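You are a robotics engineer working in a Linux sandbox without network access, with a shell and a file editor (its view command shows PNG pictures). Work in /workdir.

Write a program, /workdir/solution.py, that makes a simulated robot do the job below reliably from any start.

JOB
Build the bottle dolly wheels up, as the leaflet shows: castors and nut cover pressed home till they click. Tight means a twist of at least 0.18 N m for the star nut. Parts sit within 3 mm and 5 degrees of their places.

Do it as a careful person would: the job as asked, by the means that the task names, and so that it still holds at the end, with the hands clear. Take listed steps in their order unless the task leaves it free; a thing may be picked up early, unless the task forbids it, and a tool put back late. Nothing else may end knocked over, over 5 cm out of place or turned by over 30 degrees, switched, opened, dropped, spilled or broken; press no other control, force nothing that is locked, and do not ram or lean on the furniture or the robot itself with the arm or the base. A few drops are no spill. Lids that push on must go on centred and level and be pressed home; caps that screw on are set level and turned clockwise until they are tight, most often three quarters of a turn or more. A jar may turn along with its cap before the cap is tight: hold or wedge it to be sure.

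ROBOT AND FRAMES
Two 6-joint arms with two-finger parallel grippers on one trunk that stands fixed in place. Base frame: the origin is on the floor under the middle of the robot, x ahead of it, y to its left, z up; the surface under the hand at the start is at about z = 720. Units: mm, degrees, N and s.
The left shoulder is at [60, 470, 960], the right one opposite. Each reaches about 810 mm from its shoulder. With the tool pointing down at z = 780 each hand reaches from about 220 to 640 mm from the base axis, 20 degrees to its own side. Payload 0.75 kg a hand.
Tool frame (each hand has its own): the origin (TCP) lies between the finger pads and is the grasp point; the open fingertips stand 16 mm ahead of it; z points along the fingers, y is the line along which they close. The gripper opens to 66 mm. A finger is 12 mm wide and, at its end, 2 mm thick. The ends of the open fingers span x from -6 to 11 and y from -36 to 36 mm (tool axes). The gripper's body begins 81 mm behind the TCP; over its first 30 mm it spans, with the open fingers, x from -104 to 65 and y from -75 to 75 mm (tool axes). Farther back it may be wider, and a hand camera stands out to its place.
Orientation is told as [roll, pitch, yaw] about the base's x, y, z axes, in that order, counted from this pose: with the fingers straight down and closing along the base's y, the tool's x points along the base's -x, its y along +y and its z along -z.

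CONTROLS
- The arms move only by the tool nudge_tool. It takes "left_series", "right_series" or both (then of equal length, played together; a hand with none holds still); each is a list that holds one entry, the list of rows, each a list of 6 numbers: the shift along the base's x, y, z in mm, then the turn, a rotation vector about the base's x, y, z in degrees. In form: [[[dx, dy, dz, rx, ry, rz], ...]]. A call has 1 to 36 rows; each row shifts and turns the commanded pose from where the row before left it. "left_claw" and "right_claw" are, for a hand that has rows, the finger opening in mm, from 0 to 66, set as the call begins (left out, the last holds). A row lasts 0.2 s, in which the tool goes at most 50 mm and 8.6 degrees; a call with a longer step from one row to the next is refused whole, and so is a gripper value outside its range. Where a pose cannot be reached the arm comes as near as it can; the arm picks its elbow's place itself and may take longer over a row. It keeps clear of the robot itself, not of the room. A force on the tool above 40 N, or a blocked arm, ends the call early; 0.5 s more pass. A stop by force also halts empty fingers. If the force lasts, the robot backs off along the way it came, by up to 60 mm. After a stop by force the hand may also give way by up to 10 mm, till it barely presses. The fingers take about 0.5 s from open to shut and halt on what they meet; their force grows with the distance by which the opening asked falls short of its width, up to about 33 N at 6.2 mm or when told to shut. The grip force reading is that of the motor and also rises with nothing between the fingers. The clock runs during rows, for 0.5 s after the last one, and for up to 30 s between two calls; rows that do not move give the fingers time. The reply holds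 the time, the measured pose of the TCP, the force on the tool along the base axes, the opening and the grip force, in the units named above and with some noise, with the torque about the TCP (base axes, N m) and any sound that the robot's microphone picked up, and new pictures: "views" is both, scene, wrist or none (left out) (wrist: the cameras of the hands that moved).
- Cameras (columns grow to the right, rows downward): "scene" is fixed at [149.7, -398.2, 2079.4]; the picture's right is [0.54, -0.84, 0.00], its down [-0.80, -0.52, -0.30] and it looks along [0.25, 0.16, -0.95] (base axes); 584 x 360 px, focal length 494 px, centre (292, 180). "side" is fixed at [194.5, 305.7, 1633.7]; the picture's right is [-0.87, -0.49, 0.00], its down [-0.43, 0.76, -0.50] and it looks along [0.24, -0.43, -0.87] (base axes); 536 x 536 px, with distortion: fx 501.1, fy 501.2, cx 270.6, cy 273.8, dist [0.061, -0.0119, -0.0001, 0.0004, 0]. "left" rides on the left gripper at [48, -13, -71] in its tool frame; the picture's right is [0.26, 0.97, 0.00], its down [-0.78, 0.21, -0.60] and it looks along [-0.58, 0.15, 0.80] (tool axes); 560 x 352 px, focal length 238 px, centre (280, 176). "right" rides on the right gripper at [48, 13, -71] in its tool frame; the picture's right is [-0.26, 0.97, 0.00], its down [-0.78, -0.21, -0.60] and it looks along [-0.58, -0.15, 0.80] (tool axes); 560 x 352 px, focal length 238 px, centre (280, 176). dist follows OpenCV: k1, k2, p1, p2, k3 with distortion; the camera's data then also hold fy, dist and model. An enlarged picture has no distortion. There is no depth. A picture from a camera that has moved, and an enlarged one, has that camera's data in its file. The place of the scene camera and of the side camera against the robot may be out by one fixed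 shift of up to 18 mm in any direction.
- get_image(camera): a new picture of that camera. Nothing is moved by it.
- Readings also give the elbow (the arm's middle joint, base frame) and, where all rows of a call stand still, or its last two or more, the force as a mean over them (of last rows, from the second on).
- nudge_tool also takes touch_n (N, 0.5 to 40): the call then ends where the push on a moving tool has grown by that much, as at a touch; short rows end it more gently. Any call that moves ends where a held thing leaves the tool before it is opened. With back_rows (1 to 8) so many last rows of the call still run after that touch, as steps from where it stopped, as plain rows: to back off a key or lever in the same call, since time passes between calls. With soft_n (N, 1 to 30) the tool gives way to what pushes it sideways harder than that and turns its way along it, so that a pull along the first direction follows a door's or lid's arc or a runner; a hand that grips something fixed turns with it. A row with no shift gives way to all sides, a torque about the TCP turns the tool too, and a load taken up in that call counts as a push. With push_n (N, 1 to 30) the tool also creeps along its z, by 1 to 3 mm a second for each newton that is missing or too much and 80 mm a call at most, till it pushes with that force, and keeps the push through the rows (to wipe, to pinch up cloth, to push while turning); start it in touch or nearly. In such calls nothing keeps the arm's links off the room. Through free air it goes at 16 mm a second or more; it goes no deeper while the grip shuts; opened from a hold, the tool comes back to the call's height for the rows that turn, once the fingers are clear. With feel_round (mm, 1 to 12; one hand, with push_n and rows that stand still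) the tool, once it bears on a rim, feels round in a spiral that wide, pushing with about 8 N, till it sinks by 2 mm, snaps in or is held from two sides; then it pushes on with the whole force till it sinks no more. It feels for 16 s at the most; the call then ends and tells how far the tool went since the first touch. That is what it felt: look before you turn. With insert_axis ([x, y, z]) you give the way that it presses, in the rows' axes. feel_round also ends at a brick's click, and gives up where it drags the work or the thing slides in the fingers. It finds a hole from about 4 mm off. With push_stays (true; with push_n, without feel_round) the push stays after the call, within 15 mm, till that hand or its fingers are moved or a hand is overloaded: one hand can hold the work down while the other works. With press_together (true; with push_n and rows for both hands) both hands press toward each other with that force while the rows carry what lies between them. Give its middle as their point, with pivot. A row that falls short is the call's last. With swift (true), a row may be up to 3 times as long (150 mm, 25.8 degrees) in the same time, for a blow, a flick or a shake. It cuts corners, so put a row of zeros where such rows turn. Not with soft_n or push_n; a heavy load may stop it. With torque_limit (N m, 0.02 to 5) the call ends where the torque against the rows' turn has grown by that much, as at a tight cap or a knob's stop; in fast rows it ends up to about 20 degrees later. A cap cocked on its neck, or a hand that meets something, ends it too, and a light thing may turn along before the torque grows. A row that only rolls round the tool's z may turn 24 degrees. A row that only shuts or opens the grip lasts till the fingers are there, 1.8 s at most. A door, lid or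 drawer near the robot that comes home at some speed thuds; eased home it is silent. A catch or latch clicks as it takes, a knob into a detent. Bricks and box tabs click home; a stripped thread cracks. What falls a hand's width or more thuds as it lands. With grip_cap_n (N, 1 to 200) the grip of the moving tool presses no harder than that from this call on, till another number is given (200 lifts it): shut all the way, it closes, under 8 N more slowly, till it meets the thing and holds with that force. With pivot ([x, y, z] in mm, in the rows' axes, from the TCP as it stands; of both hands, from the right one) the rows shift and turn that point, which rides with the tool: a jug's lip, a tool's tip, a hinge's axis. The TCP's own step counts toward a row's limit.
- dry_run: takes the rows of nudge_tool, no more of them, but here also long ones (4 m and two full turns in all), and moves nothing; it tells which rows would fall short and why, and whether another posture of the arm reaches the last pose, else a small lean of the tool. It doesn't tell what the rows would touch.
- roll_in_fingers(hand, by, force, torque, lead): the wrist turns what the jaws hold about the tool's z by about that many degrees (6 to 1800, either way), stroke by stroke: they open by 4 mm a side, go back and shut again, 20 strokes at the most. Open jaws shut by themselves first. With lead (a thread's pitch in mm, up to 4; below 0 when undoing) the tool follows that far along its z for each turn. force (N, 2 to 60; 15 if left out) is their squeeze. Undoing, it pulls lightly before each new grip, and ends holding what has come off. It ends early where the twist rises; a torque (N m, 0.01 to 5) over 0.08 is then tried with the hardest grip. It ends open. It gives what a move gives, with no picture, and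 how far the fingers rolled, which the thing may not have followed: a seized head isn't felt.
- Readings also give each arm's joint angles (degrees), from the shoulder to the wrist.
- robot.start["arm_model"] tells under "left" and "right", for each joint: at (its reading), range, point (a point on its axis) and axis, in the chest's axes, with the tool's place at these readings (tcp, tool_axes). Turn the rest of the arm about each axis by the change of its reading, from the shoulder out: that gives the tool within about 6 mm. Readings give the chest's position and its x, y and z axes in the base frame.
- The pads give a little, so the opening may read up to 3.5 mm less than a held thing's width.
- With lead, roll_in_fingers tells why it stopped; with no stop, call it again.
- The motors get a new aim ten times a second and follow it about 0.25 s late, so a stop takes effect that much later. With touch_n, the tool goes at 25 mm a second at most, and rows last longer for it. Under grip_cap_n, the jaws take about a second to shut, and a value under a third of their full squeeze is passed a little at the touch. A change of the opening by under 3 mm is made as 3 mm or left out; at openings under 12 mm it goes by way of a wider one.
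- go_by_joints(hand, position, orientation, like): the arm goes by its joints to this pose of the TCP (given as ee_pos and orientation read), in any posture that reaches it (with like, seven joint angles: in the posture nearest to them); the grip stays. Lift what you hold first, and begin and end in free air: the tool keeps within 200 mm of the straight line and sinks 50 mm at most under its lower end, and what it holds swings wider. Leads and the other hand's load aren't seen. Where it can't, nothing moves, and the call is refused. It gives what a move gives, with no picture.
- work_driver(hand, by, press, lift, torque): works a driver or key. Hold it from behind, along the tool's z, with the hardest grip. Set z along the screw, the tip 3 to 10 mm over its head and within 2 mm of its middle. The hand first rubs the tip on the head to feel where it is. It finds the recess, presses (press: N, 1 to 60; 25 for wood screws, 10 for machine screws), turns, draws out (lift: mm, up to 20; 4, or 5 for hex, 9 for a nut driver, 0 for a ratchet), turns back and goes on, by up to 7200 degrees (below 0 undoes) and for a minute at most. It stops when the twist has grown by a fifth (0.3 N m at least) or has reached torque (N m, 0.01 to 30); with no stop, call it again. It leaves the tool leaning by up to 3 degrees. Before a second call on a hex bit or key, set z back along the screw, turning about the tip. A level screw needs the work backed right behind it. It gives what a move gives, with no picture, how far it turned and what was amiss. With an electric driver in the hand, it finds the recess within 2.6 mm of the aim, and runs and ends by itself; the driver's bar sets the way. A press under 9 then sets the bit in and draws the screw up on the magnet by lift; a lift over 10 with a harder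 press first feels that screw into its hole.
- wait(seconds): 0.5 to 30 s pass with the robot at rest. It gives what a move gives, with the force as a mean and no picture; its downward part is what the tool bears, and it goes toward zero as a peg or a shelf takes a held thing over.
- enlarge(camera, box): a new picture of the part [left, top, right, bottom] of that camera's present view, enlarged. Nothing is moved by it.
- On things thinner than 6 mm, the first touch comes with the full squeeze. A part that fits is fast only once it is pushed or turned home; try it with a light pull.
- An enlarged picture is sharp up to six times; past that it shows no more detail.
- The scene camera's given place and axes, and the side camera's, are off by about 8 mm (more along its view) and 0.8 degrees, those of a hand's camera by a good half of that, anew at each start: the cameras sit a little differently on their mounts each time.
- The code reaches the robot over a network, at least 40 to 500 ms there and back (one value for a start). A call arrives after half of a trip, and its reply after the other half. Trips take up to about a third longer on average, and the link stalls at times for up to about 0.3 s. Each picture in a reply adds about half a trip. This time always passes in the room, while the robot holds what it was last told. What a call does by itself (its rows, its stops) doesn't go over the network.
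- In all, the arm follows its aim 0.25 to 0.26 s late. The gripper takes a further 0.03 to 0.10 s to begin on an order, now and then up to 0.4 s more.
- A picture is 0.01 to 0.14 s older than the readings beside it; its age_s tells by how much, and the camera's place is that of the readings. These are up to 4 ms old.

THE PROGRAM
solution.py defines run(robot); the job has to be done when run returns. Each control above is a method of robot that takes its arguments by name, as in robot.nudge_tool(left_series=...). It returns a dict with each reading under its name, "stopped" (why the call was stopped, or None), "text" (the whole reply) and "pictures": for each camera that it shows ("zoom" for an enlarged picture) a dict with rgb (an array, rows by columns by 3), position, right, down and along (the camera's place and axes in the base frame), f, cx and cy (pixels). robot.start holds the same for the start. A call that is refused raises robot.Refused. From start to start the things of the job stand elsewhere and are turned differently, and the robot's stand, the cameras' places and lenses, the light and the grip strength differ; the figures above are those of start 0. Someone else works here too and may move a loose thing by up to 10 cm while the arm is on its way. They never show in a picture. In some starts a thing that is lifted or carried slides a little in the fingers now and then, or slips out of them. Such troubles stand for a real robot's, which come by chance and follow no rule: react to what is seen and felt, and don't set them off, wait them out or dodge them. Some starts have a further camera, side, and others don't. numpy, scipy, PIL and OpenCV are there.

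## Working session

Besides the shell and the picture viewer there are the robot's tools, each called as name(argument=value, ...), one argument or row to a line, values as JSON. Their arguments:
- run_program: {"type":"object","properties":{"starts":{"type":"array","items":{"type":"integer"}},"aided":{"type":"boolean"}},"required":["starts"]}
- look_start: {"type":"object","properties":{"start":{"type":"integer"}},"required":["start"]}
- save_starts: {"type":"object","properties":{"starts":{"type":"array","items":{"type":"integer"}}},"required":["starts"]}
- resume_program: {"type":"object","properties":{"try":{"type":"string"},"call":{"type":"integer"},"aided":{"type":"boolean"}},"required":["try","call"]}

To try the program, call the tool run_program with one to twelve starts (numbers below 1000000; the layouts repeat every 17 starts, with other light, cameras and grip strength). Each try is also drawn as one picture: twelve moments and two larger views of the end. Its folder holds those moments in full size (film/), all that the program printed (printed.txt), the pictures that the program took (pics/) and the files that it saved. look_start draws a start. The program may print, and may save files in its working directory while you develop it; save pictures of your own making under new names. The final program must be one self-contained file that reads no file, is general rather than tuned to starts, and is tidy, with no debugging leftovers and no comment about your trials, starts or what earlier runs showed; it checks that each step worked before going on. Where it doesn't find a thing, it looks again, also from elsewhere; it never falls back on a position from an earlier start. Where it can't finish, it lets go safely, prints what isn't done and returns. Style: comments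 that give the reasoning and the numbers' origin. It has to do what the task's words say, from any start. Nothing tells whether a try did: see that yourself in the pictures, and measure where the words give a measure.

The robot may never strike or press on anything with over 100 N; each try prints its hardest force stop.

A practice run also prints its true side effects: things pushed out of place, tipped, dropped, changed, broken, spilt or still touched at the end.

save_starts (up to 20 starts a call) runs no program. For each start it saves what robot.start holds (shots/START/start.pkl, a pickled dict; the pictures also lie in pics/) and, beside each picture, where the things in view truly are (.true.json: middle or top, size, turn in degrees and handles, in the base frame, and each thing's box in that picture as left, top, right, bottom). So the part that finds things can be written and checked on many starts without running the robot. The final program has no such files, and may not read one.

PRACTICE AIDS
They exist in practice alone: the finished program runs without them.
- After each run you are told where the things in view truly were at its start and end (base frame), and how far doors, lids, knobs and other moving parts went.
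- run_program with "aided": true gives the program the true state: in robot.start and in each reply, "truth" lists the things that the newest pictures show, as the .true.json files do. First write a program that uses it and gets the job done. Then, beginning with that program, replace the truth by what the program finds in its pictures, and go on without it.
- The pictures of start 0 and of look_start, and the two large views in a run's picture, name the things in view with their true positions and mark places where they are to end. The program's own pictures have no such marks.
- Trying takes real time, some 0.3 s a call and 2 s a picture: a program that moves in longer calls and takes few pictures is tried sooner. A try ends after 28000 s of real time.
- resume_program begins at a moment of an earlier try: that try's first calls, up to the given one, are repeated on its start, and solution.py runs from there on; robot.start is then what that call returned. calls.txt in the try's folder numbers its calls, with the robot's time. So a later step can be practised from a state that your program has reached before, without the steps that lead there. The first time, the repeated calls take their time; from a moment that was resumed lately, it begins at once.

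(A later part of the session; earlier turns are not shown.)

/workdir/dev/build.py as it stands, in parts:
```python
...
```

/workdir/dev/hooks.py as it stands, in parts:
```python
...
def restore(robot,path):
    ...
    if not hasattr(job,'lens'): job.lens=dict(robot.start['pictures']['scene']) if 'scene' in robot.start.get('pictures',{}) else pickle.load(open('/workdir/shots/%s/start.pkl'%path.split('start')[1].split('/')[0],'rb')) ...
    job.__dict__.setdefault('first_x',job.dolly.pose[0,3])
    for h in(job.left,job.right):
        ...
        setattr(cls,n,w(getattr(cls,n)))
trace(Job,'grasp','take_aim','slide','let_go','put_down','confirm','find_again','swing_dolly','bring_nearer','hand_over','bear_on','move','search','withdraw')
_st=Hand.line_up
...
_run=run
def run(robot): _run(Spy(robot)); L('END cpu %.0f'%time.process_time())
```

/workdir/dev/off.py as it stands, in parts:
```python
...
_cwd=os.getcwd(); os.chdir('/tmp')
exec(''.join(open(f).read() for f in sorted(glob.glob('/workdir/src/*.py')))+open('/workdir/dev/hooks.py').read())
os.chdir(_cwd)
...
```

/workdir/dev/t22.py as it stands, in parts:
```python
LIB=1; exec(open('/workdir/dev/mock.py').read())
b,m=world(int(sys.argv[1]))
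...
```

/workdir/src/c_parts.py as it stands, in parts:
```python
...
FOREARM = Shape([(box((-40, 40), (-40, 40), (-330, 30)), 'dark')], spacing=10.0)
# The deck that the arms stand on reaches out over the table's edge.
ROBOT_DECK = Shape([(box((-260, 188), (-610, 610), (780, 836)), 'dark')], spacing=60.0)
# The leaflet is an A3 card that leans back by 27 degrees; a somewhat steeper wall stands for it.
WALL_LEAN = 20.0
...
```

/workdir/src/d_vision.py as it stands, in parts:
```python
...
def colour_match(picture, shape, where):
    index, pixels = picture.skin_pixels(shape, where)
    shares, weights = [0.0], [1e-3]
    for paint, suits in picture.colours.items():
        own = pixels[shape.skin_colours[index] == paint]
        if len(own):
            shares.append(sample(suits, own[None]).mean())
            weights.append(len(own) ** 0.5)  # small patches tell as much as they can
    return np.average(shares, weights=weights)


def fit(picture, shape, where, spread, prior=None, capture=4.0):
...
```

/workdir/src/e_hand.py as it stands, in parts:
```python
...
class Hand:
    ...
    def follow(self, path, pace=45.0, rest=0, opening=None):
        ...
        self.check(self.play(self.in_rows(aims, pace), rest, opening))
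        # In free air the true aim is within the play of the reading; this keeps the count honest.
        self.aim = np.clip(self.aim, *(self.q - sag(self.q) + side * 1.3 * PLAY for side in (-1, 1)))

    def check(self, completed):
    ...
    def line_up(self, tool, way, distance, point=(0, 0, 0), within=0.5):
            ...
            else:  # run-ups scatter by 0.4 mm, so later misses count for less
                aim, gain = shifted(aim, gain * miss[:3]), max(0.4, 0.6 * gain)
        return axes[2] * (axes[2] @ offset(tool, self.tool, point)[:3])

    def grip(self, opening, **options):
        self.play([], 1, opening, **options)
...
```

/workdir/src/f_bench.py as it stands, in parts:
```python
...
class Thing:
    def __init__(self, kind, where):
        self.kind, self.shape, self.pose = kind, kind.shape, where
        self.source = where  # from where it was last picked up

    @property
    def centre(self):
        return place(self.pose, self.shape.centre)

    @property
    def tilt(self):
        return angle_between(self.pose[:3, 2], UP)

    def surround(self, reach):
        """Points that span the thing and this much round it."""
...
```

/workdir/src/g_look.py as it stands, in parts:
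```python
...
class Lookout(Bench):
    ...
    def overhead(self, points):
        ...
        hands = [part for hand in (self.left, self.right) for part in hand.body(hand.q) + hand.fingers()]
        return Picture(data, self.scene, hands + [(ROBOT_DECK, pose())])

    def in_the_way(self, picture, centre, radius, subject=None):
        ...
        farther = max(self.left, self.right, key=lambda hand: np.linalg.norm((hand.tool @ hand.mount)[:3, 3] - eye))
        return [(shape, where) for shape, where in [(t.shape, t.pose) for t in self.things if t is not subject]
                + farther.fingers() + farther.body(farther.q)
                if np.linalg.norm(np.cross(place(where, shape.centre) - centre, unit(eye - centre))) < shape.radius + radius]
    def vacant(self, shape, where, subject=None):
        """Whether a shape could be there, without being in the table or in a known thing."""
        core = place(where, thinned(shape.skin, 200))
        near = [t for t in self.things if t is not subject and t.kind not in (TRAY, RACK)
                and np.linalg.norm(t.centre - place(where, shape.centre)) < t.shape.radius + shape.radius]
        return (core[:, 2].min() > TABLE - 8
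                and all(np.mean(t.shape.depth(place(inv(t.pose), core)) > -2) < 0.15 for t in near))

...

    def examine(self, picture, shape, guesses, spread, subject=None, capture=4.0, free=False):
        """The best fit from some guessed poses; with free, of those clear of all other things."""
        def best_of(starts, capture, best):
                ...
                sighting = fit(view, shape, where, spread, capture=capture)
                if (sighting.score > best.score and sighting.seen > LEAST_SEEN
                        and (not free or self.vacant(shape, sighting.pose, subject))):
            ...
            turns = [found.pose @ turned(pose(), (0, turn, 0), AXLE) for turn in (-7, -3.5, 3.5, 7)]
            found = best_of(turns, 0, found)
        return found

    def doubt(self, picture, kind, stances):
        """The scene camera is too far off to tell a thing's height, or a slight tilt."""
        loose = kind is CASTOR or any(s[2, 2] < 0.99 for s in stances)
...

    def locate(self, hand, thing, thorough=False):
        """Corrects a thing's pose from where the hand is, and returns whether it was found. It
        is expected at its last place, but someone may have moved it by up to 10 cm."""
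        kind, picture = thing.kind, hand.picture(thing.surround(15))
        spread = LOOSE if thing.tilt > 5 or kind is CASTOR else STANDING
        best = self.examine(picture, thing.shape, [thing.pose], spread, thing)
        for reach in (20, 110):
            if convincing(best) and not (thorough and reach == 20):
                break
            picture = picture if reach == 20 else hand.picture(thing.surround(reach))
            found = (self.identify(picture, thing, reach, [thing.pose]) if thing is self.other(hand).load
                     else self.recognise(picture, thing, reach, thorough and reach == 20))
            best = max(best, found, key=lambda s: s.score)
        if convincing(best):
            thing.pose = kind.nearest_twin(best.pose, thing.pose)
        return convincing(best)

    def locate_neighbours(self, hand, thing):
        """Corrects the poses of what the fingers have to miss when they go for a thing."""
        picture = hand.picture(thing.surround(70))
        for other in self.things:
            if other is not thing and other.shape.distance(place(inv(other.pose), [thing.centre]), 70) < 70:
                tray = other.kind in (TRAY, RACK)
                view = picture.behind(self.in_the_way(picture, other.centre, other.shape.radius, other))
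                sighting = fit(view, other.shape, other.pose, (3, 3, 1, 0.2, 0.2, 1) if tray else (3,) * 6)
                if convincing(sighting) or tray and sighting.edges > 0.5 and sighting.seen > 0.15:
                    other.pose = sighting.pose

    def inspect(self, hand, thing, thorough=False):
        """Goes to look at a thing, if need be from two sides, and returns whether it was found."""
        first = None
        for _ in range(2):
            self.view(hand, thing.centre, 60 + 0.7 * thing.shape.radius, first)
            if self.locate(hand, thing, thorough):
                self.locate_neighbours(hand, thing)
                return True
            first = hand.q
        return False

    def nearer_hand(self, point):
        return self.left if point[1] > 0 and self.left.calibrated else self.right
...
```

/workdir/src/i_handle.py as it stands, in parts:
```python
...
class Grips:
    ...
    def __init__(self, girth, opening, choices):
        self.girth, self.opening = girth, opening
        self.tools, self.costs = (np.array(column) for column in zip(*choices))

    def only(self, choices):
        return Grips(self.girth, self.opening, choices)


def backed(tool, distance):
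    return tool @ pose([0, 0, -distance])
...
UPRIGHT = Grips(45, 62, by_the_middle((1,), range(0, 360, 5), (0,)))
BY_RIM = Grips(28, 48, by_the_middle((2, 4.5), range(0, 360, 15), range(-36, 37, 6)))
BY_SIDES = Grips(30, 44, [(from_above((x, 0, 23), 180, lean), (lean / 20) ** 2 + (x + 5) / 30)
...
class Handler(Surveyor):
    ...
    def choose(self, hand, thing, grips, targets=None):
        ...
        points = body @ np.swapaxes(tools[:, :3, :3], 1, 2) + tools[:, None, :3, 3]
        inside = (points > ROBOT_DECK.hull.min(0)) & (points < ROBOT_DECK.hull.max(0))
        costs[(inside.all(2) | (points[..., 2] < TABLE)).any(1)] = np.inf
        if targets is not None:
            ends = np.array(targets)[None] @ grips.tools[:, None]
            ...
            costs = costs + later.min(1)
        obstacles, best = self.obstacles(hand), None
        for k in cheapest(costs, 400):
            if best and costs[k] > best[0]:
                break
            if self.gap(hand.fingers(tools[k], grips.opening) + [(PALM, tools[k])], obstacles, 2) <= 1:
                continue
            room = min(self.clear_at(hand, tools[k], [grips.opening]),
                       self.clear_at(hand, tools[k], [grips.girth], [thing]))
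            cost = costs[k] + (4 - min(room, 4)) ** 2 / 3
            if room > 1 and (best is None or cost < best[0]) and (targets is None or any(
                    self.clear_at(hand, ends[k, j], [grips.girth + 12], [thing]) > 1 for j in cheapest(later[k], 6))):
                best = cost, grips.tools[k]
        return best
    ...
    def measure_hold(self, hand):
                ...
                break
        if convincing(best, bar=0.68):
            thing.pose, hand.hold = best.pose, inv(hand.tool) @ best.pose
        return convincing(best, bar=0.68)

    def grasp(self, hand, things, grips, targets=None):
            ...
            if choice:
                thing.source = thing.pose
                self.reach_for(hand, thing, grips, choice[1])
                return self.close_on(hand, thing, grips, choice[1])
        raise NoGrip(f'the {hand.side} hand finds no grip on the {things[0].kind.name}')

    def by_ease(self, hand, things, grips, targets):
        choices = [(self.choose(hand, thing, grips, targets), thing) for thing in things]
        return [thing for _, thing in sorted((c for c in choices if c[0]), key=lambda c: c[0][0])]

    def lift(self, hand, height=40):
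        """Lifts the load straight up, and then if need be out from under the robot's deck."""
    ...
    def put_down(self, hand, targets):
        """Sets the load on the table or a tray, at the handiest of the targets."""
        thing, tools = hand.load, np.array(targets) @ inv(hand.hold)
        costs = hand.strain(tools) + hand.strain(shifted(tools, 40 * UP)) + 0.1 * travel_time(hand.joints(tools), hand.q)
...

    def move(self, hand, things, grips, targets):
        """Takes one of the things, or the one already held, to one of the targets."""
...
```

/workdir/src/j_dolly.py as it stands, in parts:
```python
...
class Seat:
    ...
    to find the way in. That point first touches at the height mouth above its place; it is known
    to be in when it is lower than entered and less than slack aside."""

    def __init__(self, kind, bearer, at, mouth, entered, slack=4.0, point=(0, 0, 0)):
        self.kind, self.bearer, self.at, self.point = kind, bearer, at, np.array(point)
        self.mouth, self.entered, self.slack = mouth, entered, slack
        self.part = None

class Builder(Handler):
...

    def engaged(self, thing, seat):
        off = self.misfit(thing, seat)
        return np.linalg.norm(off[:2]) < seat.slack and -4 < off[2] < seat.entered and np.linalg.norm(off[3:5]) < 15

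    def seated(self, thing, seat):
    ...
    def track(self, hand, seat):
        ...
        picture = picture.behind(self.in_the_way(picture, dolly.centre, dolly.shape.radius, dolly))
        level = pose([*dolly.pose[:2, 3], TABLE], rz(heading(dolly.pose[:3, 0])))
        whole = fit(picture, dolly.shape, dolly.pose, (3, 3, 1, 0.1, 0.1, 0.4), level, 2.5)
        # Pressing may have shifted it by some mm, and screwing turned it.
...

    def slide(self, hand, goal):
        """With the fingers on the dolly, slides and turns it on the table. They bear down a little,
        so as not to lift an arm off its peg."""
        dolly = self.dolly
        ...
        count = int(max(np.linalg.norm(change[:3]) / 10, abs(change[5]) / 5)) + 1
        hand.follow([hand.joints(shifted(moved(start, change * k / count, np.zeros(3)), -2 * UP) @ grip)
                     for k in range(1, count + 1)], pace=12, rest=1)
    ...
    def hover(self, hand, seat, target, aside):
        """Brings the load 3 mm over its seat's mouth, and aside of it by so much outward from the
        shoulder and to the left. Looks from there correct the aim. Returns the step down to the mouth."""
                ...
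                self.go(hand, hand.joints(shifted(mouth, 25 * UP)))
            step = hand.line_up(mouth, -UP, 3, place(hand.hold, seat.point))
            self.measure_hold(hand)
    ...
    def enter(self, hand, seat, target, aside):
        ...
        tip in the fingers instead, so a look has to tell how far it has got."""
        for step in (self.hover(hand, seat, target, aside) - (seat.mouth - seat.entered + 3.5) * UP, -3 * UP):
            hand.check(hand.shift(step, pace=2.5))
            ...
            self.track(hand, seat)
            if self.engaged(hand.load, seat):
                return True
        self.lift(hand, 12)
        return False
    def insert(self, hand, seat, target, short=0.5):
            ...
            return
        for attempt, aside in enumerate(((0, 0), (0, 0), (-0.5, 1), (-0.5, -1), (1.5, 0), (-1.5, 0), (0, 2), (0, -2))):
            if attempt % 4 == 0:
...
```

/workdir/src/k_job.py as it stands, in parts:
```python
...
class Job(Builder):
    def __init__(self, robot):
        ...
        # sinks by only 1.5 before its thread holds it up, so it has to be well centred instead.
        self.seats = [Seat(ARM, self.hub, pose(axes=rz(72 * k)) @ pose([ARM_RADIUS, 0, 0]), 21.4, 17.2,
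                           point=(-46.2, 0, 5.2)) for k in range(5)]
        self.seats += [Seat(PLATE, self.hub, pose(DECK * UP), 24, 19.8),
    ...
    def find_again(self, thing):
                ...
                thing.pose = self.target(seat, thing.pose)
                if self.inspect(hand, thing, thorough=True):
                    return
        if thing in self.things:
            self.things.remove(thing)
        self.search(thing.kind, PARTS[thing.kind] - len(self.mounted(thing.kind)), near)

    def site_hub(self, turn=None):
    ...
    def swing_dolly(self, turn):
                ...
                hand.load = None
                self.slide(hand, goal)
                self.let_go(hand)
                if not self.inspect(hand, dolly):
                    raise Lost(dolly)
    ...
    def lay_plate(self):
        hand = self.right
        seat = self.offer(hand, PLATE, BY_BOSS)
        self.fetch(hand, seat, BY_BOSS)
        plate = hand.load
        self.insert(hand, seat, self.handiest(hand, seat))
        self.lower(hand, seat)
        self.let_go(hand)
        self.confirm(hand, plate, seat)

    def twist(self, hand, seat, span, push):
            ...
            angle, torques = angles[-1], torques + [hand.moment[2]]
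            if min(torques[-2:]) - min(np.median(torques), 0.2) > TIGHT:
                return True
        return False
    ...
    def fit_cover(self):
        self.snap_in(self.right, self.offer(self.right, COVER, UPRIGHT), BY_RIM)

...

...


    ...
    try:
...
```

View /workdir/view/a.png

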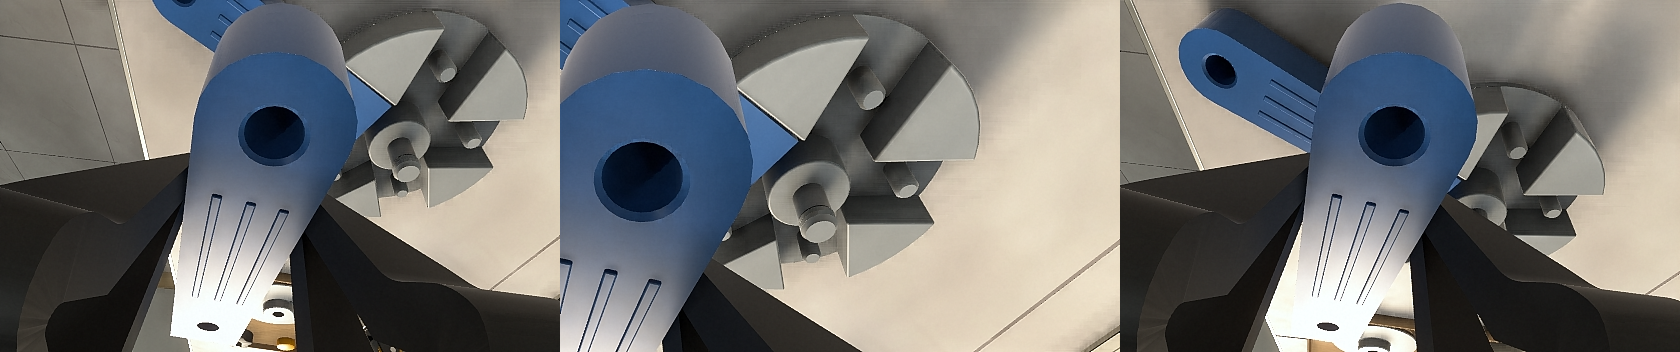

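```bash
cd /workdir; cat dev/sub.py; cp -r src /tmp/src_042; cat > /tmp/e.py <<'E'
exec(open('/workdir/dev/sub.py').read())
# --- A: aim bookkeeping
sub('e_',"""        # In free air the true aim is within the play of the reading; this keeps the count honest.
        self.aim = np.clip(self.aim, *(self.q - sag(self.q) + side * 1.3 * PLAY for side in (-1, 1)))
""","""        # In free air the true aim is near the reading, even where the robot could not follow a row.
        self.aim = np.clip(self.aim, *(self.q - sag(self.q) + side * (3 * PLAY + 0.5) for side in (-1, 1)))
""")
sub('e_',"""                aim, gain = shifted(aim, gain * miss[:3]), max(0.4, 0.6 * gain)
""","""                aim, gain = shifted(aim, gain * miss[:3]), max(0.4, 0.6 * gain)
        if abs(axes[2] @ miss[:3]) < 1.5:  # what was learnt here also serves the next moves
            self.aim = self.aim + 0.7 * (self.q - sag(self.q) + lead - self.aim)
""")
sub('j_','''"""Brings the load 3 mm over its seat's mouth''','''"""Brings the load 4 mm over its seat's mouth''')
sub('j_',"step = hand.line_up(mouth, -UP, 3, place","step = hand.line_up(mouth, -UP, 4, place")
# --- B: glare
sub('d_',"""    index, pixels = picture.skin_pixels(shape, where)
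    shares, weights = [0.0], [1e-3]
    for paint, suits in picture.colours.items():
        own = pixels[shape.skin_colours[index] == paint]
        if len(own):
            shares.append(sample(suits, own[None]).mean())
            weights.append(len(own) ** 0.5)  # small patches tell as much as they can
""","""    index, pixels = picture.skin_pixels(shape, where)
    # A face that is seen at a slant mirrors the light, so it counts for less.
    facing = np.sum(shape.skin_normals[index] * unit(place(inv(where), picture.pose[:3, 3]) - shape.skin[index]), 1)
    shares, weights = [0.0], [1e-3]
    for paint, suits in picture.colours.items():
        own = shape.skin_colours[index] == paint
        if own.any():
            shares.append(np.average(sample(suits, pixels[own][None])[0], weights=facing[own] ** 2))
            weights.append(own.sum() ** 0.5)  # small patches tell as much as they can
""")
sub('i_',"""        As it must be there, a lower bar will do: the dark parts show few edges from so near.\"\"\"""",
"""        As it must be there, a lower bar will do: the dark parts show few edges from so near, and
        glare may hide the colour.\"\"\"""")
sub('i_',"""        if convincing(best, bar=0.68):
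            thing.pose, hand.hold = best.pose, inv(hand.tool) @ best.pose
        return convincing(best, bar=0.68)
""","""        found = best.edges + max(best.colour, 0.5) / 4 > 0.68
        if found:
            thing.pose, hand.hold = best.pose, inv(hand.tool) @ best.pose
        return found
""")
# --- C: entering
sub('j_',"""    to be in when it is lower than entered and less than slack aside.\"\"\"

    def __init__(self, kind, bearer, at, mouth, entered, slack=4.0, point=(0, 0, 0)):
        self.kind, self.bearer, self.at, self.point = kind, bearer, at, np.array(point)
        self.mouth, self.entered, self.slack = mouth, entered, slack
""","""    to be in when it is lower than entered and less than slack aside. A part that is held far from
    that point tips when it is held up, and so seems lower by give mm for each newton.\"\"\"

    def __init__(self, kind, bearer, at, mouth, entered, slack=4.0, point=(0, 0, 0), give=0.0):
        self.kind, self.bearer, self.at, self.point = kind, bearer, at, np.array(point)
        self.mouth, self.entered, self.slack, self.give = mouth, entered, slack, give
""")
sub('j_',"""    def engaged(self, thing, seat):
        off = self.misfit(thing, seat)
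        return np.linalg.norm(off[:2]) < seat.slack and -4 < off[2] < seat.entered and np.linalg.norm(off[3:5]) < 15
""","""    def engaged(self, thing, seat, push=0.0):
        off = self.misfit(thing, seat)
        return (np.linalg.norm(off[:2]) < seat.slack and -4 < off[2] < seat.entered - seat.give * push
                and np.linalg.norm(off[3:5]) < 15)
""")
sub('j_',"""            if self.engaged(hand.load, seat):
                return True
        self.lift(hand, 12)""","""            if self.engaged(hand.load, seat, max(hand.force[2] - 2.5, 0)):  # friction reads as 2.5 N
                return True
        self.lift(hand, 12)""")
sub('k_',"""21.4, 17.2,
                           point=(-46.2, 0, 5.2)) for k in range(5)]""","""21.4, 16.5,
                           point=(-46.2, 0, 5.2), give=0.7) for k in range(5)]""")
sub('j_',"(seat.mouth - seat.entered + 3.5) * UP","(seat.mouth - seat.entered + 3) * UP")
sub('j_',"((0, 0), (0, 0), (-0.5, 1), (-0.5, -1), (1.5, 0), (-1.5, 0), (0, 2), (0, -2))","((0, 0), (0, 0), (1.5, 0), (-1.5, 0), (0, 1.2), (0, -1.2), (3, 0), (-3, 0))")
# --- D/E/F: looking
sub('g_',"""        core = place(where, thinned(shape.skin, 200))
""","""        core = place(where, thinned(shape.skin - 2 * shape.skin_normals, 200))
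""")
sub('g_',"core)) > -2) < 0.15 for t in near))","core)) > 0) < 0.15 for t in near))")
sub('g_',"""        return (core[:, 2].min() > TABLE - 8""","""        return (core[:, 2].min() > TABLE - 6""")
sub('g_',"""for t in self.things if t is not subject]
                + farther.fingers() + farther.body(farther.q)""","""for t in self.things if t is not subject]
                + farther.fingers() + farther.body(farther.q) + [(ROBOT_DECK, pose())]""")
sub('g_',"return Picture(data, self.scene, hands + [(ROBOT_DECK, pose())])","return Picture(data, self.scene, hands + [(ROBOT_DECK, pose())])")
sub('g_',"subject=None, capture=4.0, free=False):","subject=None, capture=4.0, free=False, least_seen=LEAST_SEEN):")
sub('g_',"sighting.score > best.score and sighting.seen > LEAST_SEEN","sighting.score > best.score and sighting.seen > least_seen")
sub('g_',"""            found = best_of(turns, 0, found)
""","""            found = best_of(turns, 0, found)
        if shape is ARM.shape and free and found.edges > 0.4:
            # Only its ends tell which way round an arm lies, and which way up.
            found = best_of([found.pose @ turned(pose(), 180 * axis, (0, 0, 16.1)) for axis in np.eye(3)], capture, found)
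""")
between('g_',"    def locate(self, hand, thing, thorough=False):","    def nearer_hand(self, point):",'''    def locate(self, hand, thing, thorough=False):
        """Corrects a thing's pose from where the hand is, and returns whether it was found. It
        is expected at its last place, but it may have turned, or someone may have moved it by up
        to 10 cm. A small share of something as big as the dolly is enough to follow it."""
        kind, picture, guess = thing.kind, hand.picture(thing.surround(15)), thing.at_rest
        spread = LOOSE if thing.tilt > 5 or kind is CASTOR else STANDING
        least_seen = LEAST_SEEN if thing.shape.radius < 80 else 4 * GLIMPSE
        best = self.examine(picture, thing.shape, [guess], spread, thing, least_seen=least_seen)
        turns = [0] if thing is self.other(hand).load or not kind.repeats else np.arange(0, 360 / kind.repeats, 6)
        as_it_lay = [turned(guess, turn * UP, thing.centre) for turn in turns]
        for reach, stances in ((20, as_it_lay), (20, kind.usual + kind.rare * thorough), (110, kind.usual)):
            if convincing(best, least_seen) and not (thorough and reach == 20):
                break
            if stances is as_it_lay or thing is not self.other(hand).load:
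                picture = picture if reach == 20 else hand.picture(thing.surround(reach))
                best = max(best, self.identify(picture, thing, reach, stances), key=lambda s: s.score)
        if convincing(best, least_seen):
            thing.pose = kind.nearest_twin(best.pose, thing.pose)
        return convincing(best, least_seen)

    def locate_neighbours(self, hand, thing, correction):
        """Corrects the poses of what the fingers have to miss when they go for a thing. They may
        need the same correction as the thing itself did."""
        picture = hand.picture(thing.surround(70))
        for other in self.things:
            if other is not thing and other.shape.distance(place(inv(other.pose), [thing.centre]), 70) < 70:
                tray = other.kind in (TRAY, RACK)
                guesses = [other.at_rest] + [shifted(other.at_rest, correction)] * (2 < np.linalg.norm(correction) < 20)
                spread = (4, 4, 1, 0.1, 0.1, 1) if tray else (3,) * 6
                sighting = self.examine(picture, other.shape, guesses, spread, other, least_seen=0.12 if tray else LEAST_SEEN)
                if convincing(sighting) or tray and sighting.edges > 0.5:
                    other.pose = sighting.pose

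    def inspect(self, hand, thing, thorough=False):
        """Goes to look at a thing, if need be from two sides, and returns whether it was found."""
        first, before = None, thing.centre
        for _ in range(2):
            self.view(hand, thing.centre, 60 + 0.7 * thing.shape.radius, first)
            if self.locate(hand, thing, thorough):
                self.locate_neighbours(hand, thing, (thing.centre - before) * [1, 1, 0])
                return True
            first = hand.q
        return False

''')
sub('f_',"""        self.source = where  # from where it was last picked up
""","""        self.source = where  # from where it was last picked up
        self.stray = False  # whether it has fallen or been moved, and may lie in the way
        self.failed = []  # grips that did not work on it
""")
sub('f_',"""    def surround(self, reach):""","""    @property
    def at_rest(self):
        \"\"\"The pose, levelled if the thing can only stand on the table.\"\"\"
        if self.kind in (TRAY, RACK) or self.kind.name == 'dolly':
            return pose([*self.pose[:2, 3], TABLE], rz(heading(self.pose[:3, 0])))
        return self.pose

    def surround(self, reach):""")
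sub('j_',"""        level = pose([*dolly.pose[:2, 3], TABLE], rz(heading(dolly.pose[:3, 0])))
""","""        level = pose([*dolly.pose[:2, 3], TABLE], rz(heading(dolly.pose[:3, 0])))
""")
# --- G: shoulders' feet, failed grips, jaws
sub('c_',"""# The deck that the arms stand on reaches out over the table's edge.
ROBOT_DECK = Shape([(box((-260, 188), (-610, 610), (780, 836)), 'dark')], spacing=60.0)
""","""# The deck that the arms stand on reaches out over the table's edge. The size of their feet and
# columns is that which dry runs keep clear.
ROBOT_DECK = Shape([(box((-260, 188), (-610, 610), (780, 836)), 'dark')]
                   + [(box((60 - half, 60 + half), (y - half, y + half), (836, top)), 'dark')
                      for y in (-470, 470) for half, top in ((106, 912), (72, 975))], spacing=60.0)
""")
sub('i_',"""        inside = (points > ROBOT_DECK.hull.min(0)) & (points < ROBOT_DECK.hull.max(0))
        costs[(inside.all(2) | (points[..., 2] < TABLE)).any(1)] = np.inf
""","""        inside = [((points > solid.min(0)) & (points < solid.max(0))).all(2) for solid in ROBOT_DECK.corners]
        costs[np.any(inside + [points[..., 2] < TABLE], (0, 2))] = np.inf
        for failed in thing.failed:
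            costs += 3 * np.exp(-np.sum((grips.tools - failed) ** 2 * [4, 4, 4, 0.01], (1, 2)))
""")
sub('i_',"""        self.tools, self.costs = (np.array(column) for column in zip(*choices))
""","""        self.tools, self.costs = (np.array(column) for column in zip(*choices))

    @functools.cached_property
    def bite(self):
        \"\"\"The space that the fingertips sweep as they close.\"\"\"
        return Shape([(box((-6, 6), (-self.opening / 2, self.opening / 2), (8, 16)), 'dark')], spacing=1.0)
""")
sub('i_',"""        obstacles, best = self.obstacles(hand), None
        for k in cheapest(costs, 400):
            if best and costs[k] > best[0]:
                break
            if self.gap(hand.fingers(tools[k], grips.opening) + [(PALM, tools[k])], obstacles, 2) <= 1:
                continue
            room = min(self.clear_at(hand, tools[k], [grips.opening]),
                       self.clear_at(hand, tools[k], [grips.girth], [thing]))
""","""        obstacles, best = self.obstacles(hand), None
        trays = [(tray.shape, tray.pose) for tray in self.all(TRAY) + self.all(RACK)]
        for k in cheapest(costs, 400):
            if best and costs[k] > best[0]:
                break
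            # A tray's thin rim must not get between the fingers, which would take the tray along.
            room = self.gap([(grips.bite, tools[k])], trays, 4)
            if room <= 1 or self.gap(hand.fingers(tools[k], grips.opening) + [(PALM, tools[k])], obstacles, 2) <= 1:
                continue
            room = min(room, self.clear_at(hand, tools[k], [grips.opening]),
                       self.clear_at(hand, tools[k], [grips.girth], [thing]))
""")
sub('i_',"""                thing.source = thing.pose
                self.reach_for(hand, thing, grips, choice[1])
                return self.close_on(hand, thing, grips, choice[1])
""","""                thing.source = thing.pose
                thing.failed.append(choice[1])
                self.reach_for(hand, thing, grips, choice[1])
                self.close_on(hand, thing, grips, choice[1])
                thing.failed.clear()
                return
""")
sub('i_',"key=lambda c: c[0][0])]\n\n    def lift","key=lambda c: c[0][0] - 9 * c[1].stray)]\n\n    def lift")
sub('k_',"""        self.search(thing.kind, PARTS[thing.kind] - len(self.mounted(thing.kind)), near)
""","""        known = self.all(thing.kind)
        self.search(thing.kind, PARTS[thing.kind] - len(self.mounted(thing.kind)), near)
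        for found in self.all(thing.kind):
            found.stray |= found not in known
""")
sub('k_',"""                if self.inspect(hand, thing, thorough=True):
                    return
""","""                thing.stray = True
                if self.inspect(hand, thing, thorough=True):
                    return
""")
# --- I: the stud
sub('j_','''    def slide(self, hand, goal):
        """With the fingers on the dolly, slides and turns it on the table. They bear down a little,
        so as not to lift an arm off its peg."""''','''    def slide(self, hand, goal, rise=-2):
        """With the fingers on the dolly, slides and turns it on the table. As a rule they bear down
        a little, so as not to lift an arm off its peg."""''')
sub('j_',"np.zeros(3)), -2 * UP) @ grip)","np.zeros(3)), rise * UP) @ grip)")
sub('k_',"""                self.slide(hand, goal)
                self.let_go(hand)
                if not self.inspect(hand, dolly):""","""                self.slide(hand, goal, 2 if grips is BY_STUD else -2)
                self.let_go(hand)
                if not self.inspect(hand, dolly):""")
E
python3 /tmp/e.py && python3 dev/build.py hooks; cat dev/mockall.sh; cat dev/mock.py
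```

```text
def sub(f,a,b,n=1):
    f='/workdir/src/'+[x for x in __import__('os').listdir('/workdir/src') if x.startswith(f)][0] if '/' not in f else f
    s=open(f).read(); assert s.count(a)==n,(f,a,s.count(a)); open(f,'w').write(s.replace(a,b))
def between(f,a,b,new):
    f='/workdir/src/'+[x for x in __import__('os').listdir('/workdir/src') if x.startswith(f)][0] if '/' not in f else f
    s=open(f).read(); i=s.index(a); j=s.index(b,i) if b else len(s); open(f,'w').write(s[:i]+new+s[j:])
2391 lines
#!/bin/bash
cd /workdir; echo ${@:-0 1 2 3 4 5 6 7 8 9 10 11 12 13 14 15 16} | tr ' ' '\n' | OMP_NUM_THREADS=1 OPENBLAS_NUM_THREADS=1 xargs -P2 -n1 python3 dev/mock.py 2>&1 | sort -n
# ideal-world smoke test of the planning: python3 dev/mock.py RUN CK
exec(open('/workdir/dev/off.py').read())
import traceback
class Ref(Exception): pass
class Mock:
    Refused=Ref
    def __init__(s,b): s.b=b; s.n=0; s.rows=0; s.start={}
    def nudge_tool(s,**kw):
        side='left' if 'left_series' in kw else 'right'; h=getattr(s.b,side); rows=np.array(kw[side+'_series'][0])
        assert np.isfinite(rows).all() and len(rows)<=36 and np.linalg.norm(rows[:,:3],axis=1).max()<=50 and np.linalg.norm(rows[:,3:],axis=1).max()<=8.6,rows
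        s.n+=1; s.rows+=len(rows); _S['n']+=1
        if not hasattr(h,'cmd'): h.cmd=forward(side,h.aim)
        for r in rows: h.cmd=moved(h.cmd,r,np.zeros(3))
        a=inverse(side,h.cmd); q=a+sag(a); q=a+sag(q); t=forward(side,q)
        w=kw.get(side+'_claw',h.width)
        if w==0: w=s.girth
        return {side+'_ee_pos':t[:3,3]-h.bias,side+'_orientation':Rotation.from_matrix(t[:3,:3]@DOWN_AXES).as_euler('xyz',degrees=True),side+'_grip_width':w,side+'_wrist_force':[0,0,0],side+'_moment':[0,0,0]}
def mock(b):
    m=Mock(b); b.robot=b.left.robot=b.right.robot=m
    for h in(b.left,b.right): h.clicked=False; h.bias=np.zeros(3)
    for t in b.things: t.source=t.pose
    return m
PLAY[:]=1e-3
_fo=Hand.follow
def fo(self,*a,**k):
    _fo(self,*a,**k); self.cmd=forward(self.side,self.aim)
Hand.follow=fo
_co=Handler.close_on
def co(self,hand,thing,grips,grip): self.robot.girth=grips.girth; return _co(self,hand,thing,grips,grip)
Handler.close_on=co
Lookout.locate=lambda *a,**k:True
Lookout.locate_neighbours=lambda *a:None
Handler.measure_hold=lambda *a:True
Builder.track=lambda *a:Sighting(pose(),1,1,1,1)
Surveyor.calibrate=lambda *a:None
Job.take_stock=lambda *a:None
def bo(self,hand,seat,grip):
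    hand.press([self.target(seat,hand.tool@inv(grip))@grip],0); hand.clicked=True
Job.bear_on=bo
def tw(self,hand,seat,span,push):
    self.tw=getattr(self,'tw',0)+1
    hand.press([turned(hand.tool,-a*UP,self.target(seat)[:3,3]) for a in np.linspace(0,span,30)],0); return self.tw>3
Job.twist=tw
def _persist1(self,step,*a):
    for k in range(3):
        try: return step(*a)
        except Setback:
            if k==2: raise
_pe=_persist1
checkpoint=lambda *a:None
EV=[]
def L(*a):
    if a[0] in('SETBACK','STEP') or a[0]=='>' and a[1] in('swing_dolly','bring_nearer','hand_over','move'): EV.append(' '.join(map(str,a)).replace('STEP add ','').replace('> ',''))
def world(lay):
    seed,lay=divmod(lay,100)
    d=rundir(('040' if lay in(1,12,13,14,15,16) else '039')+'_start%d'%(34+lay))
    n=max(int(f.split('_')[-1][:-4]) for f in glob.glob(d+'/ck_*.pkl'))
    b=loadck(os.path.basename(d),n); b.left.calibrated=b.right.calibrated=True; b.first_x=b.dolly.source[0,3]
    for t in b.all(NUT): t.pose=pose([*t.centre[:2]-[4*(t.tilt>90),0],724])
    if seed:
        g=np.random.default_rng(seed*100+lay); W=turned(pose([*g.uniform(-10,10,2),0]),[0,0,g.uniform(-1.5,1.5)],[400,0,0]); b.wall=W@b.wall
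        for t in b.things:
            t.pose=W@t.pose
            if t.kind is CASTOR and t.tilt>30: t.pose=moved(t.pose,np.r_[g.uniform(-2,2,2),0,0,0,g.uniform(-4,4)],t.shape.centre)
            if t.kind is HUB: t.pose=t.pose@pose(axes=rz(g.uniform(0,72)))
    return b,mock(b)
def play(b): [b.persist(b.add,kind,k+1) for kind,count in PARTS.items() for k in range(count)]
def short(ev):
    out=[]
    for e in ev:
        e=re.sub(r' \d+s cpu \d+s','',e).replace('SETBACK the ','!').replace(' hand finds no grip on the',' nogrip').replace('castor ','c').replace('arm ','a').replace('clamp plate 1','P').replace('star nut 1','N').replace('nut cover 1','C').replace('hand_over right','HO').replace('swing_dolly','sw').replace('bring_nearer left','BN')
        if not(e.startswith('!') and e in out[-3:]): out.append(e)
    return ' '.join(out)[:400]
if __name__=='__main__' and not globals().get('LIB'):
    for lay in map(int,sys.argv[1:]):
        b,m=world(lay); EV.clear(); t0=time.time(); err=''
        try: play(b)
        except Exception as e: err='FAIL '+repr(e)+' '+'>'.join(f.name for f in traceback.extract_tb(e.__traceback__) if f.name not in('g','_persist','persist','add','play','<module>','_enter'))
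        print(lay,m.n,'calls %.0fs:'%(time.time()-t0),short(EV),err,flush=True)
```

```bash
cd /workdir; cat > /tmp/e.py <<'E'
exec(open('/workdir/dev/sub.py').read())
between('g_',"        turns = [0] if thing is self.other(hand).load","        if convincing(best, least_seen):\n            thing.pose",'''        held = thing is self.other(hand).load
        as_it_lay = [turned(guess, turn * UP, thing.centre) for turn in ([0] if held else range(-36, 37, 6))]
        for reach, anyhow in ((20, False), (20, not held), (110, not held)):
            if convincing(best, least_seen) and not (thorough and reach == 20):
                break
            picture = picture if reach == 20 else hand.picture(thing.surround(reach))
            found = (self.recognise(picture, thing, reach, thorough and reach == 20) if anyhow
                     else self.identify(picture, thing, reach, as_it_lay))
            best = max(best, found, key=lambda s: s.score)
''')
sub('f_',"if self.kind in (TRAY, RACK) or self.kind.name == 'dolly':","if self.kind in (TRAY, RACK, HUB) or self.kind.name == 'dolly':")
sub('j_',"""        level = pose([*dolly.pose[:2, 3], TABLE], rz(heading(dolly.pose[:3, 0])))
""","""        level = dolly.at_rest
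""")
between('k_',"    def withdraw(self, hand):","def run(robot):",'''    def withdraw(self, hand):
        """Leaves a load on its seat or in a tray, and takes the hand out of the way."""
        thing = hand.load
        if thing and any(self.engaged(thing, seat) for seat in self.free(thing.kind)):
            self.let_go(hand)
        elif thing:
            spots = [place(tray.pose, box((-90, -45), (-45, 0, 45), (TRAY_FLOOR,))) for tray in self.all(TRAY) + self.all(RACK)]
            spots = np.vstack(spots + [[*thing.source[:2, 3], place(thing.source, thing.shape.hull)[:, 2].min()]])
            turns = yawed(30, [rot(swing(hand.tool[:3, 2], -UP)) @ thing.pose[:3, :3]]) + [thing.source[:3, :3]]
            targets = [pose(spot - [0, 0, (thing.shape.hull @ axes[2]).min()], axes) for spot in spots for axes in turns]
            self.put_down(hand, [where for where in targets if self.vacant(thing.shape, where, thing)])
        self.park(hand)


''')
sub('i_',"""        thing, tools = hand.load, np.array(targets) @ inv(hand.hold)""","""        thing, tools = hand.load, np.reshape(targets, (-1, 4, 4)) @ inv(hand.hold)""")
sub('/workdir/dev/mock.py',"    for t in b.things: t.source=t.pose","    for t in b.things: t.source=t.pose; t.failed=[]; t.stray=False\n    for s in b.seats: s.give=0")
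sub('/workdir/dev/hooks.py',"    job.__dict__.setdefault('first_x',job.dolly.pose[0,3])","    for t in job.things+job.members: t.__dict__.setdefault('failed',[]); t.__dict__.setdefault('stray',False)\n    for s in job.seats: s.__dict__.setdefault('give',0.7*(s.kind is ARM))")
E
python3 /tmp/e.py && python3 dev/build.py hooks; time dev/mockall.sh
```

```text
2394 lines
0 337 calls 32s: a1 sw a2 sw a3 sw a4 sw !left nogrip arm BN move left a5 P N C c1 c2 sw c3 sw HO c4 sw HO c5 
1 276 calls 27s: a1 a2 a3 a4 a5 P N C c1 c2 sw c3 HO c4 move right sw HO c5 
2 276 calls 33s: a1 a2 a3 a4 a5 P N C c1 c2 sw c3 HO c4 move right sw HO c5 
3 307 calls 34s: a1 a2 a3 a4 a5 P N C c1 HO c2 sw HO c3 sw HO c4 sw sw HO c5 
4 288 calls 32s: a1 a2 a3 a4 a5 P N C c1 c2 HO c3 sw HO c4 move right sw HO c5 
5 253 calls 27s: a1 a2 sw a3 a4 a5 P N C c1 c2 c3 sw c4 HO c5 
6 290 calls 31s: a1 a2 sw a3 a4 !left nogrip arm BN move left a5 P N C c1 c2 c3 HO c4 move right sw HO c5 
7 243 calls 30s: a1 a2 a3 a4 a5 P N C c1 c2 sw c3 c4 HO c5 
8 254 calls 27s: a1 a2 a3 a4 a5 P N C c1 sw c2 c3 sw c4 sw c5 
9 299 calls 34s: a1 !left nogrip arm BN move left a2 sw !left nogrip arm BN move left a3 !left nogrip arm BN move left a4 a5 P N C c1 c2 c3 sw c4 sw HO c5 
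10 359 calls 36s: a1 sw a2 sw a3 sw !left nogrip arm BN move left a4 sw !left nogrip arm BN move left a5 P N C c1 c2 sw HO c3 sw HO c4 sw HO c5 
11 268 calls 31s: a1 a2 a3 a4 !left nogrip arm BN move left a5 P N C c1 c2 c3 sw c4 move right HO c5 
12 297 calls 31s: a1 a2 a3 a4 !left nogrip arm BN move left a5 P N C c1 c2 sw c3 sw HO c4 sw sw HO c5 
13 142 calls 11s: a1 a2 a3 a4 a5 P N !right nogrip nut cover FAIL NoGrip('the right hand finds no grip on the nut cover') _persist1>fit_cover>snap_in>fetch>grasp
14 253 calls 27s: a1 a2 a3 a4 a5 P N C c1 c2 sw c3 sw c4 sw c5 
15 305 calls 30s: a1 sw a2 sw a3 sw a4 sw !left nogrip arm BN move left a5 P N C c1 c2 c3 c4 sw HO c5 
16 289 calls 30s: a1 a2 sw a3 a4 !left nogrip arm BN move left a5 P N C c1 c2 c3 HO c4 move right sw HO c5 
real	4m24.570s
user	8m29.019s
sys	0m5.403s
```

```bash
cd /workdir; cat > /tmp/a.py <<'E'
LIB=1
exec(open('/workdir/dev/mock.py').read())
b,m=world(13); c=b.all(COVER)[0]; r=b.all(RACK)[0]; print(c.pose.round(2),r.pose.round(2),place(inv(r.pose),c.pose[:3,3]))
E
python3 /tmp/a.py
```

```text
[[   1.      0.04   -0.    373.55]
 [  -0.04    1.      0.   -423.83]
 [   0.     -0.      1.    724.  ]
 [   0.      0.      0.      1.  ]] [[   0.99    0.11   -0.    393.9 ]
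 [  -0.11    0.99   -0.   -343.84]
 [   0.      0.      1.    719.82]
 [   0.      0.      0.      1.  ]] [-11.18 -81.78   4.21]
```

```bash
cd /workdir; cat > /tmp/a.py <<'E'
import json,glob,numpy as np
for s in range(17):
    T={}
    for st in (s,s+17,s+34):
        for f in glob.glob(f'/workdir/shots/{st}/pics/*.true.json'):
            d=json.load(open(f)); d=d if isinstance(d,list) else d.get('things',d)
            for t in d: T.setdefault(t['name'],t)
    if s==0: print(list(T), T.get('nut cover'))
    tr=next((v for k,v in T.items() if 'tray' in k and 'arm' not in k),None)
    if tr is None: print(s,'no tray'); continue
    print(s,tr)
E
python3 /tmp/a.py | cut -c1-260
```

```text
['dolly hub', 'dolly arm', 'clamp plate', 'star nut', 'nut cover', 'castor', 'first castor wheel', 'third castor wheel', 'dolly arm tray'] {'name': 'nut cover', 'centre': [465.0, -455.0, 729.0], 'size': [28.0, 28.0, 11.0], 'yaw': -90.0, 'tilt': 0, 'foot_top_z'
0 no tray
1 no tray
2 no tray
3 {'name': 'castor tray', 'centre': [405.0, -345.0, 732.0], 'size': [210.0, 310.0, 24.0], 'yaw': -90.0, 'tilt': 0, 'foot_top_z': [720.0, 744.0], 'box': [198, 267, 412, 411]}
4 no tray
5 no tray
6 no tray
7 no tray
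8 no tray
9 no tray
10 no tray
11 no tray
12 no tray
13 no tray
14 no tray
15 no tray
16 no tray
```

```bash
cd /workdir; cat > /tmp/a.py <<'E'
LIB=1
exec(open('/workdir/dev/mock.py').read())
for lay in range(17):
    b,m=world(lay); r=b.all(RACK)[0]; out=[]
    for k,rad in ((COVER,14),(NUT,23),(PLATE,52)):
        p=place(inv(r.pose),b.all(k)[0].pose[:3,3]); out.append('%s rim %.0f end %.0f block %.0f'%(k.name[-5:],101.5-abs(p[1])-rad,153.5+p[0]-rad,9.4-p[0]-rad))
    c,n,p=(b.all(k)[0].pose[:2,3] for k in(COVER,NUT,PLATE))
    print(lay,' | '.join(out),'| c-n %.0f n-p %.0f c-p %.0f'%(np.linalg.norm(c-n)-37,np.linalg.norm(n-p)-75,np.linalg.norm(c-p)-66))
E
python3 /tmp/a.py | cut -c1-260
```

```text
0 cover rim 27 end 100 block 35 | r nut rim 18 end 21 block 96 | plate rim 9 end 27 block 32 | c-n 33 n-p 32 c-p 41
1 cover rim 26 end 99 block 36 | r nut rim 17 end 19 block 98 | plate rim 14 end 3 block 56 | c-n 34 n-p 23 c-p 47
2 cover rim 27 end 100 block 35 | r nut rim 19 end 3 block 114 | plate rim 10 end 27 block 32 | c-n 51 n-p 37 c-p 40
3 cover rim 26 end 99 block 36 | r nut rim 17 end 20 block 97 | plate rim 14 end 5 block 54 | c-n 33 n-p 23 c-p 46
4 cover rim 25 end 100 block 35 | r nut rim -1 end 34 block 82 | plate rim 1 end 21 block 38 | c-n 22 n-p 53 c-p 52
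5 cover rim 27 end 100 block 35 | r nut rim 23 end 3 block 114 | plate rim 10 end 27 block 32 | c-n 51 n-p 33 c-p 39
6 cover rim 27 end 99 block 36 | r nut rim 18 end 20 block 97 | plate rim -1 end 30 block 29 | c-n 33 n-p 43 c-p 49
7 cover rim 27 end 99 block 36 | r nut rim 18 end 19 block 98 | plate rim 10 end 25 block 34 | c-n 33 n-p 31 c-p 40
8 cover rim 14 end 126 block 9 | r nut rim 18 end 17 block 100 | plate rim 8 end 24 block 35 | c-n 64 n-p 33 c-p 66
9 cover rim 10 end 105 block 30 | r nut rim 7 end 22 block 95 | plate rim 10 end 28 block 31 | c-n 38 n-p 42 c-p 58
10 cover rim 40 end 102 block 33 | r nut rim 18 end 26 block 91 | plate rim 11 end 32 block 27 | c-n 32 n-p 30 c-p 26
11 cover rim 27 end 100 block 35 | r nut rim 18 end 21 block 96 | plate rim 11 end 27 block 32 | c-n 33 n-p 30 c-p 39
12 cover rim 51 end 106 block 29 | r nut rim 16 end 17 block 100 | plate rim 2 end 31 block 28 | c-n 47 n-p 43 c-p 26
13 cover rim 6 end 128 block 7 | r nut rim 15 end 20 block 97 | plate rim 11 end 25 block 34 | c-n 64 n-p 33 c-p 71
14 cover rim 12 end 117 block 18 | r nut rim 18 end 21 block 96 | plate rim 10 end 27 block 32 | c-n 52 n-p 31 c-p 60
15 cover rim 15 end 104 block 31 | r nut rim 19 end 25 block 92 | plate rim 10 end 30 block 29 | c-n 34 n-p 30 c-p 52
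16 cover rim 31 end 129 block 5 | r nut rim 15 end 19 block 98 | plate rim 2 end 49 block 10 | c-n 64 n-p 51 c-p 46
```

```bash
cd /workdir; cat > /tmp/e.py <<'E'
exec(open('/workdir/dev/sub.py').read())
sub('i_',"""    def move(self, hand, things, grips, targets):""",'''    def drag(self, hand, thing, grips):
        """With the fingertips on its top, draws a thing out of a corner to where it can be gripped."""
        start, tips, options = thing.pose, ON_TOP[thing.kind], []
        for step in prism(circle(18, step=30)[1:], 0, 0)[:12]:
            thing.pose = shifted(start, step)
            options += [(choice[0], tuple(step)) for choice in [self.choose(hand, thing, grips)] if choice]
        thing.pose = start
        choice = self.choose(hand, thing, tips)
        if not options or not choice:
            raise NoGrip(f'the {thing.kind.name} cannot be got at')
        self.reach_for(hand, thing, tips, choice[1])
        hand.shift(-TIP_GAP * UP, pace=2.5)
        tool, step = hand.tool, np.array(min(options)[1])
        hand.check(hand.press([shifted(tool, share * step) for share in (0, 0.5, 1)], 6, pace=3))
        thing.pose = shifted(thing.pose, (hand.tool - tool)[:3, 3] * [1, 1, 0])
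        hand.relax()
        hand.follow(hand.straight(backed(hand.tool, 40), 10), pace=15, rest=1)

    def move(self, hand, things, grips, targets):''')
sub('k_',"""        self.snap_in(self.right, self.offer(self.right, COVER, UPRIGHT), BY_RIM)
""","""        hand = self.right
        seat = self.offer(hand, COVER, UPRIGHT)
        try:
            self.fetch(hand, seat, BY_RIM)
        except NoGrip:
            self.drag(hand, *self.all(COVER), BY_RIM)
        self.snap_in(hand, seat, BY_RIM)
""")
sub('i_',"BY_RIM = Grips(28, 48,","BY_RIM = Grips(28, 42,")
sub('/workdir/dev/hooks.py',"'bear_on','move',","'bear_on','move','drag',")
sub('/workdir/dev/mock.py',"'hand_over','move')","'hand_over','move','drag')")
E
python3 /tmp/e.py && python3 dev/build.py hooks; time dev/mockall.sh 13 113
```

```text
2418 lines
13 303 calls 36s: a1 a2 a3 a4 a5 P N !right nogrip nut cover drag right nut cover C c1 sw c2 HO c3 sw HO c4 sw sw HO c5 
113 304 calls 38s: a1 a2 a3 a4 a5 P N !right nogrip nut cover drag right nut cover C c1 sw c2 HO c3 sw HO c4 sw sw HO c5 
real	0m39.143s
user	1m14.880s
sys	0m0.785s
```

```bash
cd /workdir; cat > /tmp/e.py <<'E'
exec(open('/workdir/dev/sub.py').read())
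sub('k_',"""            if min(torques[-2:]) - min(np.median(torques), 0.2) > TIGHT:
""","""            if max(min(torques[-2:]), torques[-1] - 0.2) - min(np.median(torques), 0.2) > TIGHT:
""")
E
python3 /tmp/e.py && python3 dev/build.py hooks
```

```text
2418 lines
```

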